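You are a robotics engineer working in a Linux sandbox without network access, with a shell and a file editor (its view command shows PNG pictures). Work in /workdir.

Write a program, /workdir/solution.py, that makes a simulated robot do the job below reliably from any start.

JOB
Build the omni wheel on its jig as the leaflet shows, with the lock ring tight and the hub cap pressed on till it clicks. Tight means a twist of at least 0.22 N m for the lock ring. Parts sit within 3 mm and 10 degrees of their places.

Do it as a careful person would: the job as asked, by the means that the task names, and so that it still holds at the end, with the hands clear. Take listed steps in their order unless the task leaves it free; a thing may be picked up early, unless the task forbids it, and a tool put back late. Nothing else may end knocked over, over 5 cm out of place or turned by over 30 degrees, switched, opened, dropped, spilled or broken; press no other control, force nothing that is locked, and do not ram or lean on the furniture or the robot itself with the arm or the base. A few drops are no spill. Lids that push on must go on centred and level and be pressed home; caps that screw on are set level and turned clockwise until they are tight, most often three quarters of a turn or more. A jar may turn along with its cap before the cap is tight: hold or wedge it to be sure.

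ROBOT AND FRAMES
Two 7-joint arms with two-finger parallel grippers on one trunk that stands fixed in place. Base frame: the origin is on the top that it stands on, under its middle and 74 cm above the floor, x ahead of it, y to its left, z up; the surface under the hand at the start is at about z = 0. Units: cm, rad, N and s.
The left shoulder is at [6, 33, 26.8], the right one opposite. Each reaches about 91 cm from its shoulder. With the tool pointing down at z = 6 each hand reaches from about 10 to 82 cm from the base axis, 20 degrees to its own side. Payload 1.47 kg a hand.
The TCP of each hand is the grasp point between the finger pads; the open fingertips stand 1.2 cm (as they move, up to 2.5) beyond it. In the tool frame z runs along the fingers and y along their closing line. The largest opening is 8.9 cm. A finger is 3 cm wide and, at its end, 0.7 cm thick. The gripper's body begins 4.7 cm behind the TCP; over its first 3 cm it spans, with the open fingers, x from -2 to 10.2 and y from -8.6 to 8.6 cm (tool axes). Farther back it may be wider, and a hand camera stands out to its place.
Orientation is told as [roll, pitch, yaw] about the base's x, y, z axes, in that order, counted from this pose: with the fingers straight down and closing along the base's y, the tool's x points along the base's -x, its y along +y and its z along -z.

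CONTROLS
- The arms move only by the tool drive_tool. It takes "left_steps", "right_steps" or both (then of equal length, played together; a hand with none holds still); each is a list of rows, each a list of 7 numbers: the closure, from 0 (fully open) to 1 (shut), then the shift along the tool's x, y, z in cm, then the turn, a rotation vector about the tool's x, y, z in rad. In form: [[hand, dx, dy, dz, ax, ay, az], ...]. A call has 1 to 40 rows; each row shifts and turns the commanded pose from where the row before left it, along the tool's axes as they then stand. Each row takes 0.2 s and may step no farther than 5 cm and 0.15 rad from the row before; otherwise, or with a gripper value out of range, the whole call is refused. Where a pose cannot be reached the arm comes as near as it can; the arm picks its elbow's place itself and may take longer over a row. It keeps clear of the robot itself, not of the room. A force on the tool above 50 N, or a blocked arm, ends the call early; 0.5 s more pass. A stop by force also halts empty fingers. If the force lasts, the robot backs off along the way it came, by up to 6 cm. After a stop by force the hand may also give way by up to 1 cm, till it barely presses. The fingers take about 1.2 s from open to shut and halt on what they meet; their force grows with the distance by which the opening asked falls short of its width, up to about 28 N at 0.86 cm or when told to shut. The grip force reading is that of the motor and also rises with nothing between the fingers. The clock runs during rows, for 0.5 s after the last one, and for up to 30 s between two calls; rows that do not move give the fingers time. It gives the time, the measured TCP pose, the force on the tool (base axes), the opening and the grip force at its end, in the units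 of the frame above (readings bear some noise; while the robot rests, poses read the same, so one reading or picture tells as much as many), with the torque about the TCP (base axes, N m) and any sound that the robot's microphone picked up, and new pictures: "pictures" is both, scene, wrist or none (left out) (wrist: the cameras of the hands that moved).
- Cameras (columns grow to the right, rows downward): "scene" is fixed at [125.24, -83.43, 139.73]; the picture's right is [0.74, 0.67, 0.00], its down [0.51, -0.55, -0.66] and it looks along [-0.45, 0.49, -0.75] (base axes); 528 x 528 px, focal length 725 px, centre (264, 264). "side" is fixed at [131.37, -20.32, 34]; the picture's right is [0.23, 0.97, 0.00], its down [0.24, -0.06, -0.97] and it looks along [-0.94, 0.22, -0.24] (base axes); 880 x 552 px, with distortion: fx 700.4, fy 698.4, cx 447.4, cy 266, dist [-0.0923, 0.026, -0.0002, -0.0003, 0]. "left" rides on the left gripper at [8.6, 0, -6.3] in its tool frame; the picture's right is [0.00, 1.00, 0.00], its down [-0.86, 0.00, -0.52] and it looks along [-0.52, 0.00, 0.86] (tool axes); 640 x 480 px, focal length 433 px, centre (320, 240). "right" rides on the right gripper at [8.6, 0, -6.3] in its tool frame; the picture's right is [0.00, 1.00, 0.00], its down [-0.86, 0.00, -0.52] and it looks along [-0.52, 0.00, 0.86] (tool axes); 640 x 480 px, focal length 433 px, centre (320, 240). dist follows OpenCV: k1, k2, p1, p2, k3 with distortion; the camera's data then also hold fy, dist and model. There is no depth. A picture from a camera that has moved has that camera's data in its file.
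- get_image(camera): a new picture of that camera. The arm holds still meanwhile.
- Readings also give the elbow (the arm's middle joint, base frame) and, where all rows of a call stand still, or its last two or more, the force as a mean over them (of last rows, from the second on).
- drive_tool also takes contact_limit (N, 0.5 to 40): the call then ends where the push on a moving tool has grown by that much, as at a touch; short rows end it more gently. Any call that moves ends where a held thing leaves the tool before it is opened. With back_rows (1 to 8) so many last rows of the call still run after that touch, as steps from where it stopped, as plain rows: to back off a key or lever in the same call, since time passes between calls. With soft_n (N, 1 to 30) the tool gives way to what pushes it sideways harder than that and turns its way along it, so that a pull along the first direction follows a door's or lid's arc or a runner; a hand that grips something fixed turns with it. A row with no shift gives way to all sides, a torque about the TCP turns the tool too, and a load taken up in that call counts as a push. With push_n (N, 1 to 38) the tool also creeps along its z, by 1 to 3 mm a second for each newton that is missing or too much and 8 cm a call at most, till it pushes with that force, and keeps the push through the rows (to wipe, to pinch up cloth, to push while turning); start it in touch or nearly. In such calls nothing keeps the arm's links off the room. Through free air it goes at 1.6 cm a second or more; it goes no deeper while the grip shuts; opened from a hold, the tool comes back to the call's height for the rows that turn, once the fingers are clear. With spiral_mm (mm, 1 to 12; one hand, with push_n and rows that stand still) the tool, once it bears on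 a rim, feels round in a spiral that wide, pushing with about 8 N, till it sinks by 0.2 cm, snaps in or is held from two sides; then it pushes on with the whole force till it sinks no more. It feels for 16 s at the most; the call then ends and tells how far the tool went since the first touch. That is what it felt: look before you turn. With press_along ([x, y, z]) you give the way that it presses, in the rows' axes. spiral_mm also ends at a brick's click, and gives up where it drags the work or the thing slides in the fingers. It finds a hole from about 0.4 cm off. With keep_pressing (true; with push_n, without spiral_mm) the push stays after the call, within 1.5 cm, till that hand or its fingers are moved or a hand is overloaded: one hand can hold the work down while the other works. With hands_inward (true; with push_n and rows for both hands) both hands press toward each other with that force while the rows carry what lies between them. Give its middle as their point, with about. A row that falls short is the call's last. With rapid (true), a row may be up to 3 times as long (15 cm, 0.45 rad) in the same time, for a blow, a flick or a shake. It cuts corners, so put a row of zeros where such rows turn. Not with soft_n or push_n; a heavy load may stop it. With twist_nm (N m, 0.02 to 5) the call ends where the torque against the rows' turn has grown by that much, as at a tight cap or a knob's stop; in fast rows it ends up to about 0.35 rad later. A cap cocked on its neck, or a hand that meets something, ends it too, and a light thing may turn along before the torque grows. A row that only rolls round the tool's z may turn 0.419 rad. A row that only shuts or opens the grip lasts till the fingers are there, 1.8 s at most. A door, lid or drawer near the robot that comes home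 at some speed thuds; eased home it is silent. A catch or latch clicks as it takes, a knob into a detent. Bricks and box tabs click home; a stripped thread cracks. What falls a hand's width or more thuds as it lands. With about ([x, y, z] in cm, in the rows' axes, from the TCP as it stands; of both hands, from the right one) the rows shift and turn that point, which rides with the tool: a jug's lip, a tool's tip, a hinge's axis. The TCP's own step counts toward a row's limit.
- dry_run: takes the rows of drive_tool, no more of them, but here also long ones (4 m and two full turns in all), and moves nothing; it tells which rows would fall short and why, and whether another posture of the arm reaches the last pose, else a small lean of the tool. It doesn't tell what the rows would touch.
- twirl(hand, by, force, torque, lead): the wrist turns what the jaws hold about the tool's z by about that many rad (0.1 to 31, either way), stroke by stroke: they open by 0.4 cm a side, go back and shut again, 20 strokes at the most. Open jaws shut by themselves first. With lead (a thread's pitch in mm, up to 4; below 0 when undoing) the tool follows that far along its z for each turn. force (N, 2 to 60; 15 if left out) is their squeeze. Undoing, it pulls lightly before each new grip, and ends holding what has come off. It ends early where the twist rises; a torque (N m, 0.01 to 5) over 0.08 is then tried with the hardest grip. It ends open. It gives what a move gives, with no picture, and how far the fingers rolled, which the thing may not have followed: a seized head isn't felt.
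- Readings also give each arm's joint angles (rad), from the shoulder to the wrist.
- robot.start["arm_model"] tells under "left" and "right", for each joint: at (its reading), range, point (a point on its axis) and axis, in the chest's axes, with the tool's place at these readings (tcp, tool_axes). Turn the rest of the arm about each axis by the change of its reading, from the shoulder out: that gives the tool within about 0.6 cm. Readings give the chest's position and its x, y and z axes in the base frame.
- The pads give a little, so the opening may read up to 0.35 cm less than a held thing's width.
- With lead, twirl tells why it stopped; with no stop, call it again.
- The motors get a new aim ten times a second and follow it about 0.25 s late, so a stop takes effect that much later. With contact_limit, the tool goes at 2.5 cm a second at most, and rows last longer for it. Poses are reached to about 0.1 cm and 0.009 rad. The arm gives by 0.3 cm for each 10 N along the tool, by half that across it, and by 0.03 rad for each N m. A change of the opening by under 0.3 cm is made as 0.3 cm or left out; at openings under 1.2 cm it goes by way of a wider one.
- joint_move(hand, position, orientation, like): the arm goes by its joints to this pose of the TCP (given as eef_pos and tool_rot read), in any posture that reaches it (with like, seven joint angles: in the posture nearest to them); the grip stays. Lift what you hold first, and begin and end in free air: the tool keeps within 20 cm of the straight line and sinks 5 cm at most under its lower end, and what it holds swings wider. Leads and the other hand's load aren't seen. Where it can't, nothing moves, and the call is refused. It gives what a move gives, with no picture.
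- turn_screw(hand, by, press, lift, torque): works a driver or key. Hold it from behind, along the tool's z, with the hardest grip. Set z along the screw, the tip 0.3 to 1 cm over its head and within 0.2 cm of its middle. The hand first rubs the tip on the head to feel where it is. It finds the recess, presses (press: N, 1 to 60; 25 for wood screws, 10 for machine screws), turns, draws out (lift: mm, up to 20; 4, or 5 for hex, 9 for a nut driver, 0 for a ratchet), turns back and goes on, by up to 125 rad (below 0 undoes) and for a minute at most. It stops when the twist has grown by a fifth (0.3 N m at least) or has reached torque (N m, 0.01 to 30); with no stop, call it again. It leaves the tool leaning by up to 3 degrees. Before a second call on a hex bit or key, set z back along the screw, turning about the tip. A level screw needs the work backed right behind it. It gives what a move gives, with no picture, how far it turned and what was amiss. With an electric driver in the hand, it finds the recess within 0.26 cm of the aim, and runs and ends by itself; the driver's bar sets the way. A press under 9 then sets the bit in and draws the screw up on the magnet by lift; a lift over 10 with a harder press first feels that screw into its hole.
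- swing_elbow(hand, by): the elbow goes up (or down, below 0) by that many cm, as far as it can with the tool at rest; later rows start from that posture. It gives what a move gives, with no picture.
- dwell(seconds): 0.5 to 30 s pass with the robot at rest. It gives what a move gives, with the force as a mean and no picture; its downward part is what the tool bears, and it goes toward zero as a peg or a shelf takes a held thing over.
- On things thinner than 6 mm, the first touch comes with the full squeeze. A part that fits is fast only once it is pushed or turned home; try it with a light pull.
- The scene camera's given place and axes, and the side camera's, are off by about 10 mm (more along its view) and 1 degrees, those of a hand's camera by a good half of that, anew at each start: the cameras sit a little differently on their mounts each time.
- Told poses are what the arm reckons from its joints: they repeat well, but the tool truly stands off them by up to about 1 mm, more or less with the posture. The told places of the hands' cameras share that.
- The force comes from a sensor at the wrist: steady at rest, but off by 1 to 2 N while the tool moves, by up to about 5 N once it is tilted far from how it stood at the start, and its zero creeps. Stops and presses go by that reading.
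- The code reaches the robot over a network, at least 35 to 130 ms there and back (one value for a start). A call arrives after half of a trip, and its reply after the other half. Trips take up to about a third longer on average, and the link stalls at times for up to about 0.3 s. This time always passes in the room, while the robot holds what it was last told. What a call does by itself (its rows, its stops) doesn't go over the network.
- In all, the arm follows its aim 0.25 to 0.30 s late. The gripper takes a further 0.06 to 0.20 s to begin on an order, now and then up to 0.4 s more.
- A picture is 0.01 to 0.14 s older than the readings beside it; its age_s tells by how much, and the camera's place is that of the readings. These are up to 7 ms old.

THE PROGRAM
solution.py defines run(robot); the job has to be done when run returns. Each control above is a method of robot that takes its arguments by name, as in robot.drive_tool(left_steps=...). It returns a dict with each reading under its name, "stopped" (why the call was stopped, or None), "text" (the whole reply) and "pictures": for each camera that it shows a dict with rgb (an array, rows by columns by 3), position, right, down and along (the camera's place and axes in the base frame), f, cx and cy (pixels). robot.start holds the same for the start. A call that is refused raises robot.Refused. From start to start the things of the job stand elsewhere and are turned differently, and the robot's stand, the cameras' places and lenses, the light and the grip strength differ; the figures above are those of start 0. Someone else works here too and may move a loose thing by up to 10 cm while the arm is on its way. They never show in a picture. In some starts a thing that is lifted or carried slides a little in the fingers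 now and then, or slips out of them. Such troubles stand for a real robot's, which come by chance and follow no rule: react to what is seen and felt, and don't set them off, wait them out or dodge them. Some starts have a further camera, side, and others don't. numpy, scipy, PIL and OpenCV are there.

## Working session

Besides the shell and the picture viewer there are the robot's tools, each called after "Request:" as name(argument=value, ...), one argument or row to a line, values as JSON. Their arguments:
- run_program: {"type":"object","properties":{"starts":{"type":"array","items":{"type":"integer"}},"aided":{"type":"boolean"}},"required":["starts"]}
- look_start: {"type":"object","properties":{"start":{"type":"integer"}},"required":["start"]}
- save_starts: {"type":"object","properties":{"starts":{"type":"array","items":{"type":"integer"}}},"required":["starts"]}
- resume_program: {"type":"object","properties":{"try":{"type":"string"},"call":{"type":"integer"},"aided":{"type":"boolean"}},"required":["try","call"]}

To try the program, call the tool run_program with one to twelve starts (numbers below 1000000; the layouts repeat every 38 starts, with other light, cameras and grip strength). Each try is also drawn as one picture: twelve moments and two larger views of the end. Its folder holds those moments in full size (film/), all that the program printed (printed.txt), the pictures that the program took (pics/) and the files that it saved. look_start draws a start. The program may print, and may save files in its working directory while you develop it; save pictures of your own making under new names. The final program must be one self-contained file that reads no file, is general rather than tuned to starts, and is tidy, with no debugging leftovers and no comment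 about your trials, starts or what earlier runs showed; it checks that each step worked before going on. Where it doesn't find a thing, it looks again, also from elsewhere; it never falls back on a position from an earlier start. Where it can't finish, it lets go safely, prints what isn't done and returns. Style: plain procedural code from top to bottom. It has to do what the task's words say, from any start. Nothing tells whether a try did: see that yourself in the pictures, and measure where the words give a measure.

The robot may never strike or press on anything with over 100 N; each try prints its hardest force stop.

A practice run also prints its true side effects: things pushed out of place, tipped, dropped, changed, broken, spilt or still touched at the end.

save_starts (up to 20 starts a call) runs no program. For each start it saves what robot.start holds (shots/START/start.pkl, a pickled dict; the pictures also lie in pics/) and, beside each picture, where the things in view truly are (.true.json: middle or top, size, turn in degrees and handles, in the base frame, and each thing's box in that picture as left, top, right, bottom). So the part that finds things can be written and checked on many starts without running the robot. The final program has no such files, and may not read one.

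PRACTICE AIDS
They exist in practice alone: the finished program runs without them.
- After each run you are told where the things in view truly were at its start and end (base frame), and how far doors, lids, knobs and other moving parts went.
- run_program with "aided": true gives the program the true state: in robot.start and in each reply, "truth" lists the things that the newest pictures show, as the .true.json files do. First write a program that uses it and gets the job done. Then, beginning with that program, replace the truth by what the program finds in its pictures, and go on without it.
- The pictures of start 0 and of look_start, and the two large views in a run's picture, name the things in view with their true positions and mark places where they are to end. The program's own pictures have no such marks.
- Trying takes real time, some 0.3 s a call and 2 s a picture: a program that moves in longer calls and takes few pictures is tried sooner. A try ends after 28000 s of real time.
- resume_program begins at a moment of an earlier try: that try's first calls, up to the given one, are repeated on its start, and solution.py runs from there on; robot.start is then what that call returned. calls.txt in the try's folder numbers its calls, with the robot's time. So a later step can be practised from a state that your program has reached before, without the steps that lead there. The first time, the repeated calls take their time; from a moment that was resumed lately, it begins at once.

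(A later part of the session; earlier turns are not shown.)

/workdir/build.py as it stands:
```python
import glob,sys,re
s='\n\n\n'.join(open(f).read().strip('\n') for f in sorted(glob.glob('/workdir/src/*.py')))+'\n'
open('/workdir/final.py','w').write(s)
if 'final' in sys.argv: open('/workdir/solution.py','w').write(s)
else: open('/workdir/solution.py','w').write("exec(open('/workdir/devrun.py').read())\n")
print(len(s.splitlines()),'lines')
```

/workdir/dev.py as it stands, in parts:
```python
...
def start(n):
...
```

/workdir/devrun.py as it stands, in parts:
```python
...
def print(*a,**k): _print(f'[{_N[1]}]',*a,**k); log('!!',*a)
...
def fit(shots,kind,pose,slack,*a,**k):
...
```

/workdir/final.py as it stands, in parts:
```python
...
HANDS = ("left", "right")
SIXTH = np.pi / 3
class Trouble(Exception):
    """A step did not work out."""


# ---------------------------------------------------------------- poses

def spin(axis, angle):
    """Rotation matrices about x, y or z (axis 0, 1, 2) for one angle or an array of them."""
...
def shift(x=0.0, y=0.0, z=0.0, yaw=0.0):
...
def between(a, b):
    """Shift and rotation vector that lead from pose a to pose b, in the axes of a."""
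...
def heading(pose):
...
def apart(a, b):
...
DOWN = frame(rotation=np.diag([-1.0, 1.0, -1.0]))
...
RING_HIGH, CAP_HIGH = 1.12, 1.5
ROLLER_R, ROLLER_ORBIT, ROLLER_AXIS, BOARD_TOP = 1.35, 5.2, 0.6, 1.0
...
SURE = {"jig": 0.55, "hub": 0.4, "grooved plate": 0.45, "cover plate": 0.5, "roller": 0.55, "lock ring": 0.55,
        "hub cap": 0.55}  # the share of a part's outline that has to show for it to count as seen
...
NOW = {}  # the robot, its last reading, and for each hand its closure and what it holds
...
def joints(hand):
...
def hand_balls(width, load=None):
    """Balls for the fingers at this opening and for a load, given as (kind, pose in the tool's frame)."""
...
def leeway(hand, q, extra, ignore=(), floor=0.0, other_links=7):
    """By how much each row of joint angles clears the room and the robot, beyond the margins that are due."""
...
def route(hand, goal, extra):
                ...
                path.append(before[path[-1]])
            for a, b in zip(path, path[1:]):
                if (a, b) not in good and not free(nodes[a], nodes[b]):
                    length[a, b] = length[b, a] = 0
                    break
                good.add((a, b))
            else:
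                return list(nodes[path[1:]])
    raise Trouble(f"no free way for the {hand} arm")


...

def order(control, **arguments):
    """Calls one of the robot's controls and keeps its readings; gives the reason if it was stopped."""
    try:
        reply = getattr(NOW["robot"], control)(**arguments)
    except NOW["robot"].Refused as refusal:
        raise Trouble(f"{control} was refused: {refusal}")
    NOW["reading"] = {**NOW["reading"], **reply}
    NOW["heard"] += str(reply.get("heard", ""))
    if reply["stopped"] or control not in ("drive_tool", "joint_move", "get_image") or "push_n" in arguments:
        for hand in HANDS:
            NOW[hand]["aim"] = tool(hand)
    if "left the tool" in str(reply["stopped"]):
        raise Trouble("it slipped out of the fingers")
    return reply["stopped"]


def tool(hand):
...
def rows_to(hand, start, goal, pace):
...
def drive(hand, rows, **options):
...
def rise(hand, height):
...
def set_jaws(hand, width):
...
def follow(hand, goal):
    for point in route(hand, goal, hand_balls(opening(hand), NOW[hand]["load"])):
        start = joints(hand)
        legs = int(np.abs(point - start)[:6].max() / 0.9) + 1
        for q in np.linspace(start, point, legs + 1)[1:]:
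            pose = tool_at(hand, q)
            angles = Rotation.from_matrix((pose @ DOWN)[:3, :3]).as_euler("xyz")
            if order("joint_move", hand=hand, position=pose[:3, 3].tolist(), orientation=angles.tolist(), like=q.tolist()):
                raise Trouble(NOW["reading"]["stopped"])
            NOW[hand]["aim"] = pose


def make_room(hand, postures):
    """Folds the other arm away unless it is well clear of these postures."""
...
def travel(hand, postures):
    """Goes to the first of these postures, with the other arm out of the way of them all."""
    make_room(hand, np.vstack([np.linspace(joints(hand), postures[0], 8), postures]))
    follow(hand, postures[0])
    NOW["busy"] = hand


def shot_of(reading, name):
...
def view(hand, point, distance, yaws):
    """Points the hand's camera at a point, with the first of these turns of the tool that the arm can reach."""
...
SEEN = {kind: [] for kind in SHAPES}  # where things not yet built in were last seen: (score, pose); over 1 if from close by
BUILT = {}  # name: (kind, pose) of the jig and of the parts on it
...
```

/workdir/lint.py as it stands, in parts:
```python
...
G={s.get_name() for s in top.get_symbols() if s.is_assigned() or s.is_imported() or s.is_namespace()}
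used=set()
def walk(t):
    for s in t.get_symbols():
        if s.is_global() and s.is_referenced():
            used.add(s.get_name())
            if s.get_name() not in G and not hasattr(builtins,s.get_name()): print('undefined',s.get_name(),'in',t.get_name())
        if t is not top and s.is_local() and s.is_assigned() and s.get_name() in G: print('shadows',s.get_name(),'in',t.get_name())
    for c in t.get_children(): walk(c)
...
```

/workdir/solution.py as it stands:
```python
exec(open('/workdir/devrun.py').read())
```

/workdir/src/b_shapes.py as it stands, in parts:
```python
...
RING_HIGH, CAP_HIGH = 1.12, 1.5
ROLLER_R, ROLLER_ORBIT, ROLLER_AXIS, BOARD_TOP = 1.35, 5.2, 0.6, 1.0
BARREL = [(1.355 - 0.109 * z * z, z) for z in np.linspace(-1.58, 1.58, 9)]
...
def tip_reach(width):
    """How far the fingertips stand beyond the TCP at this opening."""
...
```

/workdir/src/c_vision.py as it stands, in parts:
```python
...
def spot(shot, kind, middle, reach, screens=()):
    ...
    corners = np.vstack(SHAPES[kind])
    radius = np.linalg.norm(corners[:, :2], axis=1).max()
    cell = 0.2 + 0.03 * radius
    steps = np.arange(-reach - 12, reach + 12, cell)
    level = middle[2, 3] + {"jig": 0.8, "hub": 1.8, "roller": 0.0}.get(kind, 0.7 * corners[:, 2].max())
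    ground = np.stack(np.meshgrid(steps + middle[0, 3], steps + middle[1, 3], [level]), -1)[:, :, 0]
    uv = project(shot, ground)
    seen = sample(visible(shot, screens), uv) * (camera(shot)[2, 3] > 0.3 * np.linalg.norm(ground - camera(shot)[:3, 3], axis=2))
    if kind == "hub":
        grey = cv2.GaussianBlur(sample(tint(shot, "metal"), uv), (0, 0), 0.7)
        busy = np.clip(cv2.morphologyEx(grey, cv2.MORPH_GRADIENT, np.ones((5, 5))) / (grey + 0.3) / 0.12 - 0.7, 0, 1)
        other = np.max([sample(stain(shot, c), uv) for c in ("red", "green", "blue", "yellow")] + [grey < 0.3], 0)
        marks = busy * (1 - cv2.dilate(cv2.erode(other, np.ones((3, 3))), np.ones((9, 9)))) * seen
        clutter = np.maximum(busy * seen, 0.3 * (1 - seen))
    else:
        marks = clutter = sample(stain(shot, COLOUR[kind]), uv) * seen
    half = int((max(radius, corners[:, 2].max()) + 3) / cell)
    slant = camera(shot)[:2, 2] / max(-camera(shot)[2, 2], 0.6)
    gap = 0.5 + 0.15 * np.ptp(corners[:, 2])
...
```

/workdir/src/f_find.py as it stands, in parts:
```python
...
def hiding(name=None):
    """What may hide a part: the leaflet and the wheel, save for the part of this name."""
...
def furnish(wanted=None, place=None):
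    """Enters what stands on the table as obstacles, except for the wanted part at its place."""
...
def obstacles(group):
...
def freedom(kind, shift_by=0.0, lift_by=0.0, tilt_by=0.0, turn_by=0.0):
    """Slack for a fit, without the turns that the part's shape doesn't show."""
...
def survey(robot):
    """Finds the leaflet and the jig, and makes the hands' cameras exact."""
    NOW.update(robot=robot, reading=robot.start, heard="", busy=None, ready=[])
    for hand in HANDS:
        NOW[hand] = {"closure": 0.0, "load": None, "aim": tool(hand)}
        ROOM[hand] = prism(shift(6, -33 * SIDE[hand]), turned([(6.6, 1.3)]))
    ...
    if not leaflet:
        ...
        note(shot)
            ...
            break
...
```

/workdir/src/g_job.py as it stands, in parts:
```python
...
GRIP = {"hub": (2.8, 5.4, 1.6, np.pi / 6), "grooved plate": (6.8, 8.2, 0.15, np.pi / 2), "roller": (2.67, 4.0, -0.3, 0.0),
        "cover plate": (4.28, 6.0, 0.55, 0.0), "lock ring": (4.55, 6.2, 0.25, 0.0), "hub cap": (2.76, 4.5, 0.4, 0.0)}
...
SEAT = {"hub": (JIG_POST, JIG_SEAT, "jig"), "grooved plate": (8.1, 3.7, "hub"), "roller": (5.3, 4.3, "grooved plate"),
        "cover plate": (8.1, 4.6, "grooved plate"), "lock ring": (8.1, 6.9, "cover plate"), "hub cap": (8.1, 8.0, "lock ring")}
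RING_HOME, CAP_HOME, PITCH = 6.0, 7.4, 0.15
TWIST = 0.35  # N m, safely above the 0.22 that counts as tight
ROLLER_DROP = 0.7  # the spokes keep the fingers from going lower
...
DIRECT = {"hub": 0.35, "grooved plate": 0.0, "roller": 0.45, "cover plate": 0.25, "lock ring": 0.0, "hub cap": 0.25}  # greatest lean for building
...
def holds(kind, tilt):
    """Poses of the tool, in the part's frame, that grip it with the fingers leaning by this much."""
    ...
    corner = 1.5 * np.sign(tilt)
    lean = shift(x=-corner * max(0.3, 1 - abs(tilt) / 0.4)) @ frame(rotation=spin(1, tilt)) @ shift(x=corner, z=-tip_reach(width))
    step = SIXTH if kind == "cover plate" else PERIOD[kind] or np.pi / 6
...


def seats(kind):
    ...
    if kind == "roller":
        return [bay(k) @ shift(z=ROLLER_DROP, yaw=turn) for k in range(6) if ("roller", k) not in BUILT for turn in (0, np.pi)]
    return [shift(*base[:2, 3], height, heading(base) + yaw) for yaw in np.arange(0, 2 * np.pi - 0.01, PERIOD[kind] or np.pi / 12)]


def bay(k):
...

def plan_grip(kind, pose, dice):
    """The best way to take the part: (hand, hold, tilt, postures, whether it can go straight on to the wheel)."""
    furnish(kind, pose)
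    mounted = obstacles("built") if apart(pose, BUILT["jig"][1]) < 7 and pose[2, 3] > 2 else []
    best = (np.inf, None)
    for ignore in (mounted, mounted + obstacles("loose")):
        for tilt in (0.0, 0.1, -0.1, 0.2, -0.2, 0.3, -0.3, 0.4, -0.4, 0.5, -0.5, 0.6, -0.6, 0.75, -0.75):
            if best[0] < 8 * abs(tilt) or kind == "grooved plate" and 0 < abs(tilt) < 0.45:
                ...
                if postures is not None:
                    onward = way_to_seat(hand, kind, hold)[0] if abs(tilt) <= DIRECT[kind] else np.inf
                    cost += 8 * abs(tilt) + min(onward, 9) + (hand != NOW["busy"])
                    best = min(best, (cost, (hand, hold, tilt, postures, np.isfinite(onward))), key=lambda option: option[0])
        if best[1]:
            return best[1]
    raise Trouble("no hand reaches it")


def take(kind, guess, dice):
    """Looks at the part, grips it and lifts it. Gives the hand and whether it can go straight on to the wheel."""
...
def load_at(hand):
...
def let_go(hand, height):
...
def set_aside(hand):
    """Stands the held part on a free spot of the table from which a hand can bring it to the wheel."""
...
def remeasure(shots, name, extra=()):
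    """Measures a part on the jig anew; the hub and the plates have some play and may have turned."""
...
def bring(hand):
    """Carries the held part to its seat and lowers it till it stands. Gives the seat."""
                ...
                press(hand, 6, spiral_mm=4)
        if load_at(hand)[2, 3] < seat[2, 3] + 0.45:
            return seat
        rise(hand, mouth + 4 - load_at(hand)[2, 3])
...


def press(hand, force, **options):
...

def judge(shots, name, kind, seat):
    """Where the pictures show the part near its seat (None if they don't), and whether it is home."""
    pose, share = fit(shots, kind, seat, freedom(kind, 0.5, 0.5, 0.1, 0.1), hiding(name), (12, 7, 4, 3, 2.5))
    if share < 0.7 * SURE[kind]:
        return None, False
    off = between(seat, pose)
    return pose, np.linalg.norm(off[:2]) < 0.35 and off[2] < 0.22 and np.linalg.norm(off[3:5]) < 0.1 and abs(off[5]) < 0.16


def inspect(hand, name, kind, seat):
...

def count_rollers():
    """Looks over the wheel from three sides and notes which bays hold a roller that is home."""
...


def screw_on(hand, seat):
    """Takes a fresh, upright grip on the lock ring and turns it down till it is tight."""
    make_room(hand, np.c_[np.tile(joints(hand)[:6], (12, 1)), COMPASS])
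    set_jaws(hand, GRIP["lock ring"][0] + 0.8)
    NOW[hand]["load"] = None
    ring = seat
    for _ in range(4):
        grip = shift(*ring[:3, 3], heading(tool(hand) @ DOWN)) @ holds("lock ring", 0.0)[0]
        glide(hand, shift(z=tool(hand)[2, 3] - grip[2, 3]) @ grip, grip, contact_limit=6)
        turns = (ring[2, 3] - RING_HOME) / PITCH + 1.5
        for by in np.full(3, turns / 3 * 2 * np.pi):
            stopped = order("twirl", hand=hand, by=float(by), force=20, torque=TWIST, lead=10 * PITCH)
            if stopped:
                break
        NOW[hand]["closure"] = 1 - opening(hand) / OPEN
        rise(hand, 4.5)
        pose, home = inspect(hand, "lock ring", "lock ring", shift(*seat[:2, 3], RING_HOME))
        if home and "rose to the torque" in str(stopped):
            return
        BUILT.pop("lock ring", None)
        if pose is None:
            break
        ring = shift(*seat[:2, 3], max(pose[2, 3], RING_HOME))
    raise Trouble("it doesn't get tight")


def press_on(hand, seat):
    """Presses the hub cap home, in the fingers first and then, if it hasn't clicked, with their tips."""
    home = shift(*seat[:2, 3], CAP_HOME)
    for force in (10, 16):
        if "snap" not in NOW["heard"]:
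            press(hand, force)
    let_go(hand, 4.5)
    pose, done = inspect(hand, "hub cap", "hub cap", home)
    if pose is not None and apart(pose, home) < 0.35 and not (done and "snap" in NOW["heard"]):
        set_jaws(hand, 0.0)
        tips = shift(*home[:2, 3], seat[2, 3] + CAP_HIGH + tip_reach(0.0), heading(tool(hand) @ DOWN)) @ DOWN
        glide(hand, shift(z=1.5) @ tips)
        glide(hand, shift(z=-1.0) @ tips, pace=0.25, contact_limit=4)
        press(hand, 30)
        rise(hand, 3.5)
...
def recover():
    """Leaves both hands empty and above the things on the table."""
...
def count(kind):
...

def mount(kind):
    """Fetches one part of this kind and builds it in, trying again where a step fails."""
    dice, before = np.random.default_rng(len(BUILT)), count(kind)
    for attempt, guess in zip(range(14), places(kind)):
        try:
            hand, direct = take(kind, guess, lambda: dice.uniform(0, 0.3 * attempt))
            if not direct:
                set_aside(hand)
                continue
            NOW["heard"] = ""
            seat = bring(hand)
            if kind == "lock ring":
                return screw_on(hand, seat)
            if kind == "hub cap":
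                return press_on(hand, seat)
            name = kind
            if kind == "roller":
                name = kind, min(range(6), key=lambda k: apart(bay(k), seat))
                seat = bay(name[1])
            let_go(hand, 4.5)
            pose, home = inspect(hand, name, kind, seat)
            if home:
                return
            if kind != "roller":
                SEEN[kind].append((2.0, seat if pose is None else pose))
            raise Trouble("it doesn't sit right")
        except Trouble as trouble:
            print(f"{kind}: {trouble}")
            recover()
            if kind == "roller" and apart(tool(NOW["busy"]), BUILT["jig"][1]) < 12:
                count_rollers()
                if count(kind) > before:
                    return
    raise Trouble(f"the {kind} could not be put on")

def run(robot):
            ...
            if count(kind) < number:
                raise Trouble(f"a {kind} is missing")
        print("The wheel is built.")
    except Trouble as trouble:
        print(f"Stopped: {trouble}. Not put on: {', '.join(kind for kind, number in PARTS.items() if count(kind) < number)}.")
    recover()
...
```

```bash
cd /workdir && cat > ed.py <<'E'
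def sub(f,a,b):
    f=f if '/' in f or f.endswith('.py') else [x for x in __import__('glob').glob('/workdir/src/*.py') if x.split('/')[-1][0]==f][0]
    s=open(f).read(); assert s.count(a)==1,(f,s.count(a),a); open(f,'w').write(s.replace(a,b))
def swap(f,name,new):
    """replace a top-level function"""
    import re
    f=[x for x in __import__('glob').glob('/workdir/src/*.py') if x.split('/')[-1][0]==f][0]
    s=open(f).read(); m=re.search(r'^def '+name+r'\(.*?(?=^\S|\Z)',s[:],re.S|re.M)
    i=s.index('def '+name+'(') if s.startswith('def '+name+'(') else s.index('\ndef '+name+'(')+1
    m=re.compile(r'\n\n\n(?=\S)|\Z').search(s,i)
    t=s[m.start():]
    open(f,'w').write(s[:i]+new.strip('\n')+(t if t else '\n') if new.strip() else s[:i].rstrip('\n')+(t if t else '\n'))
E
python3 - <<'E'
from ed import *
sub('a','''    """A step did not work out."""
''','''    """A step did not work out."""


class Blocked(Trouble):
    """An arm could not go where it was meant to."""
''')
sub('d','raise Trouble(f"no free way','raise Blocked(f"no free way')
sub('e','raise Trouble(f"{control} was refused','raise Blocked(f"{control} was refused')
sub('e','raise Trouble(NOW["reading"]["stopped"])','raise Blocked(NOW["reading"]["stopped"])')
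swap('e','order','''
def order(control, **arguments):
    """Calls one of the robot's controls and keeps its readings; gives the reason if it was stopped."""
    try:
        reply = getattr(NOW["robot"], control)(**arguments)
    except NOW["robot"].Refused as refusal:
        raise Blocked(f"{control} was refused: {refusal}")
    NOW["reading"] = {**NOW["reading"], **reply}
    NOW["heard"] += str(reply.get("heard", ""))
    if reply["stopped"] or control == "twirl" or "push_n" in arguments:
        for hand in HANDS:
            NOW[hand]["aim"] = tool(hand)
    if "left the tool" in str(reply["stopped"]):
        raise Trouble("it slipped out of the fingers")
    return reply["stopped"]
''')
swap('e','glide','''
def glide(hand, goal, pace=2.5, **options):
    """Moves the tool in a straight line to this pose; tells whether it met something on the way."""
    for _ in range(2):
        start, NOW[hand]["aim"] = NOW[hand]["aim"], goal
        stopped = drive(hand, rows_to(hand, start, goal, pace), **options)
        if stopped and not options:
            raise Blocked(stopped)
        off = between(tool(hand), goal)
        if stopped or np.linalg.norm(off[:3]) < 0.25 and np.linalg.norm(off[3:]) < 0.025:
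            return bool(stopped)
        NOW[hand]["aim"] = tool(hand)
    if np.linalg.norm(off[:3]) > 0.6:
        raise Blocked(f"the {hand} hand fell short")
    return False
''')
sub('g','lean = shift(x=-corner * max(0.3, 1 - abs(tilt) / 0.4)) @','''middling = np.clip(0.45 / np.tan(2 * abs(tilt) + 1e-6), -0.3, 1.2)  # keeps the line of contact well inside the pads
    lean = shift(x=-np.sign(tilt) * middling) @''')
sub('g','''        return [bay(k) @ shift(z=ROLLER_DROP, yaw=turn) for k in range(6) if ("roller", k) not in BUILT for turn in (0, np.pi)]
''','''        weight = np.exp(1j * SIXTH * np.arange(6))  # the loose plate tips if its load is more lopsided than one roller
        lopsided = np.abs(weight + sum(weight[k] for k in range(6) if ("roller", k) in BUILT))
        empty = [k for k in range(6) if ("roller", k) not in BUILT]
        empty = [k for k in empty if lopsided[k] < 1.1] or empty
        return [bay(k) @ shift(z=ROLLER_DROP, yaw=turn) for k in empty for turn in (0, np.pi)]
''')
sub('g','''        for tilt in (0.0, 0.1, -0.1, 0.2, -0.2, 0.3, -0.3, 0.4, -0.4, 0.5, -0.5, 0.6, -0.6, 0.75, -0.75):''','''        for tilt in (0.0, 0.1, -0.1, 0.2, -0.2, 0.3, -0.3, 0.4, -0.4, 0.5, -0.5, 0.6, -0.6, 0.75, -0.75, 0.9, 1.05):''')
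sub('g','''min(onward, 9) + (hand != NOW["busy"])''','''min(onward, 9) + (hand != NOW["busy"]) + NOW[hand]["setbacks"]''')
sub('g','''        if best[1]:
            return best[1]''','''        if best[1]:
            NOW["busy"] = best[1][0]
            return best[1]''')
sub('g','''    mounted = obstacles("built") if apart(pose, BUILT["jig"][1]) < 7 and pose[2, 3] > 2 else []''','''    mounted = obstacles("built") if on_wheel(pose) else []''')
sub('g','''if abs(tilt) <= DIRECT[kind] else np.inf''','''if abs(tilt) <= DIRECT[kind] and not mounted else np.inf''')
sub('g','''def plan_grip(''','''def on_wheel(pose):
    return apart(pose, BUILT["jig"][1]) < 7 and pose[2, 3] > 2.4


def plan_grip(''')
sub('g','''        if load_at(hand)[2, 3] < seat[2, 3] + 0.45:
            return seat''','''        if load_at(hand)[2, 3] < seat[2, 3] + (0.2 if kind == "roller" else 0.45):
            return seat''')
swap('g','judge','''
def judge(shots, name, kind, seat):
    """Where the pictures show the part near its seat (None if they don't), and whether it is home."""
    pose, share = fit(shots, kind, seat, freedom(kind, 0.5, 0.5, 0.1, 0.1), hiding(name), (12, 7, 4, 3, 2.5))
    if share < 0.6 * SURE[kind]:
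        return None, False
    off = between(seat, pose)
    return pose, np.linalg.norm(off[:2]) < 0.35 and off[2] + 1.5 * np.linalg.norm(off[3:5]) < 0.3 and abs(off[5]) < 0.2
''')
swap('g','inspect','''
def inspect(hand, kind):
    """Looks over the wheel from three sides and notes which parts of this kind are home, and which lie askew on it."""
    _, height, under = SEAT[kind]
    height = HOME.get(kind, height)
    furnish()
    yaw, roll = heading(tool(hand) @ DOWN), joints(hand)[6]
    shots = [view(hand, (*BUILT[under][1][:2, 3], height + 1), 20, yaw + roll - turn + np.array([0, 0.3, -0.3, 0.6, -0.6]))
             for turn in np.copysign(1, roll) * np.array([2.0, 0.0, -2.0])]
    shots = [shot for shot in shots if shot]
    if len(shots) < 2:
        raise Blocked("the wheel can't be looked over")
    if kind == "roller":
        remeasure(shots, under)
    base = BUILT[under][1]
    places = {(kind, k): bay(k) for k in range(6)} if kind == "roller" else {kind: shift(*base[:2, 3], height, heading(base))}
    SEEN[kind] = [(score, pose) for score, pose in SEEN[kind] if not on_wheel(pose)]
    for name, seat in places.items():
        if kind == "hub":
            seat = seat @ shift(yaw=HEX_TURN)
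        pose, home = judge(shots, name, kind, seat)
        BUILT.pop(name, None)
        if home:
            BUILT[name] = (kind, seat if kind == "roller" else shift(*pose[:2, 3], height, heading(pose)))
        elif pose is not None:
            SEEN[kind].append((3.0, pose))
'''.replace('''        if kind == "hub":
            seat = seat @ shift(yaw=HEX_TURN)
''',''))
swap('g','count_rollers','')
swap('g','screw_on','''
def screw_on(hand, seat):
    """Runs the lock ring down in long strokes and tightens it; tells whether it came tight."""
    width = GRIP["lock ring"][0]
    set_jaws(hand, width + 1.2)
    NOW[hand]["load"] = None
    rolls = np.linspace(-2.8, 2.8, 15)
    sweep = np.c_[np.tile(joints(hand)[:6], (len(rolls), 1)), rolls]
    make_room(hand, sweep)
    barred = rolls[leeway(hand, sweep, hand_balls(width + 1.2), obstacles("built")) < 0.3]
    first = barred[barred < joints(hand)[6]].max(initial=-3.2) + 0.4
    last = barred[barred > joints(hand)[6]].min(initial=3.2) - 0.4

    def roll_to(angle, **options):
        turn = angle - joints(hand)[6]
        steps = int(abs(turn) / 0.4) + 1
        rows = [[NOW[hand]["closure"], 0, 0, 0, 0, 0, turn / steps] for _ in range(steps)]
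        lead = PITCH * turn / (2 * np.pi) if options else 0.0
        rows.insert(steps // 2, [NOW[hand]["closure"], 0, 0, lead, 0, 0, 0])
        NOW[hand]["aim"] = NOW[hand]["aim"] @ shift(z=lead, yaw=turn)
        return drive(hand, rows, **options)

    def new_grip(angle):
        set_jaws(hand, width + 1.2)
        roll_to(angle)
        glide(hand, shift(*seat[:2, 3], HOME["lock ring"] + 0.15, heading(NOW[hand]["aim"] @ DOWN)) @ holds("lock ring", 0.0)[0])

    left = 2 * np.pi * ((seat[2, 3] - HOME["lock ring"]) / PITCH - 0.6)
    while left > 0.1 and last - first > 1:
        new_grip(first)
        set_jaws(hand, width - 1.3)
        if roll_to(min(last, first + left), twist_nm=0.2):
            break
        left -= last - first
    for _ in range(8):
        new_grip((first + last) / 2)
        stopped = order("twirl", hand=hand, by=6.3, force=20, torque=TWIST, lead=10 * PITCH)
        if "rose to the torque" in str(stopped):
            break
    set_jaws(hand, width + 1.6)
    return "rose to the torque" in str(stopped)
''')
swap('g','press_on','''
def press_on(hand, seat):
    """Presses the hub cap home, in the fingers first and then, if it hasn't clicked, with their tips."""
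    for force in (10, 16):
        if "snap" not in NOW["heard"]:
            press(hand, force)
    if "snap" not in NOW["heard"]:
        let_go(hand, 3.5)
        set_jaws(hand, 0.0)
        tips = shift(*seat[:2, 3], seat[2, 3] + CAP_HIGH + tip_reach(0.0), heading(tool(hand) @ DOWN)) @ DOWN
        glide(hand, shift(z=1.0) @ tips)
        glide(hand, shift(z=-1.0) @ tips, pace=0.25, contact_limit=4)
        press(hand, 30)
''')
swap('g','mount','''
def mount(kind):
    """Fetches one part of this kind and builds it in, trying again where a step fails."""
    dice, before = np.random.default_rng(len(BUILT)), count(kind)
    for hand in HANDS:
        NOW[hand]["setbacks"] = 0
    for attempt, guess in zip(range(14), places(kind)):
        at_wheel = False
        try:
            hand, direct = take(kind, guess, lambda: dice.uniform(0, 0.3 * attempt))
            if not direct:
                set_aside(hand)
                continue
            NOW["heard"], at_wheel = "", True
            seat = bring(hand)
            if kind == "lock ring":
                NOW["tight"] = screw_on(hand, seat)
            elif kind == "hub cap":
                press_on(hand, seat)
            if NOW[hand]["load"]:
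                let_go(hand, 6)
            else:
                rise(hand, 6)
        except Trouble as trouble:
            print(f"{kind}: {trouble}")
            NOW[NOW["busy"]]["setbacks"] += 3 * isinstance(trouble, Blocked)
            recover()
        if at_wheel:
            inspect(hand, kind)
            if count(kind) > before:
                return
            print(f"{kind}: it isn't home")
    raise Trouble(f"the {kind} could not be put on")
''')
sub('g','''                    mount(kind)
                    if kind == "roller" and count(kind) == number:
                        count_rollers()
''','''                    mount(kind)
''')
sub('g','''                raise Trouble(f"a {kind} is missing")
''','''                raise Trouble(f"a {kind} is missing")
            if kind == "lock ring" and not NOW["tight"]:
                raise Trouble("the lock ring is on, but not tight")
''')
sub('g','RING_HOME, CAP_HOME, PITCH = 6.0, 7.4, 0.15\n','HOME = {"lock ring": 6.0, "hub cap": 7.4}\nPITCH = 0.15\n')
sub('f','busy=None, ready=[])','busy=None, ready=[], tight=False)')
sub('f','"aim": tool(hand)}','"aim": tool(hand), "setbacks": 0}')
sub('e','''    follow(hand, postures[0])
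    NOW["busy"] = hand
''','''    NOW["busy"] = hand
    follow(hand, postures[0])
''')
sub('b','ROLLER_R, ROLLER_ORBIT, ROLLER_AXIS, BOARD_TOP = 1.35, 5.2, 0.6, 1.0','ROLLER_R, ROLLER_ORBIT, BOARD_TOP = 1.35, 5.2, 1.0')
sub('lint.py',"if t is not top and s.is_local() and s.is_assigned() and s.get_name() in G:","if t is not top and s.is_local() and s.is_assigned() and s.get_name() in FN:")
sub('lint.py',"used=set()","used=set(); FN={n.name for n in ast.parse(src).body if isinstance(n,ast.FunctionDef)}")
E
sed -i 's/    places = {(kind, k)/    spots = {(kind, k)/; s/in places.items()/in spots.items()/' src/g_job.py; python3 build.py; python3 lint.py; grep -h "bring\|judge hub \[" runs/018_start[0-3]/log.txt | head -0; grep -h -A3 -m1 "remeasure jig" runs/018_start[0-2]/log.txt | cut -c1-120 | grep -E "jig"; grep -h -m1 "bring" runs/018_start[0-2]/log.txt | cut -c1-120
```

```text
1405 lines
shadows count in beads
shadows tool in solve
shadows order in posture
shadows count in free
shadows count in rows_to
unused {'beads'}
long lines 10
[54 t=100 r=125]   fit remeasure jig [14] (50.03 6.58 0.00 y-0.0 t0.0) 0.98  
[62 t=149 r=199]   fit remeasure jig [16] (25.81 4.52 0.00 y135.0 t0.0) 0.98  
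[55 t=102 r=133]   fit remeasure jig [14] (26.45 -20.03 -0.00 y90.0 t0.0) 0.94  
[60 t=123 r=147] bring (50.03 6.58 2.50 y-0.0 t0.0) part (50.02 6.58 2.43 y0.7 t0.8) q [ 0.49  0.36  0.05  2.08 -0.02  0
[67 t=156 r=207] bring (25.81 4.52 2.50 y15.0 t0.0) part (25.84 4.53 2.57 y14.9 t0.1) q [ 0.91 -0.09  0.05  2.68  0.01  
[61 t=113 r=144] bring (26.45 -20.03 2.50 y30.0 t0.0) part (26.42 -20.04 2.53 y30.2 t0.5) q [ 0.6  -0.49 -0.06  3.03 -0.
```

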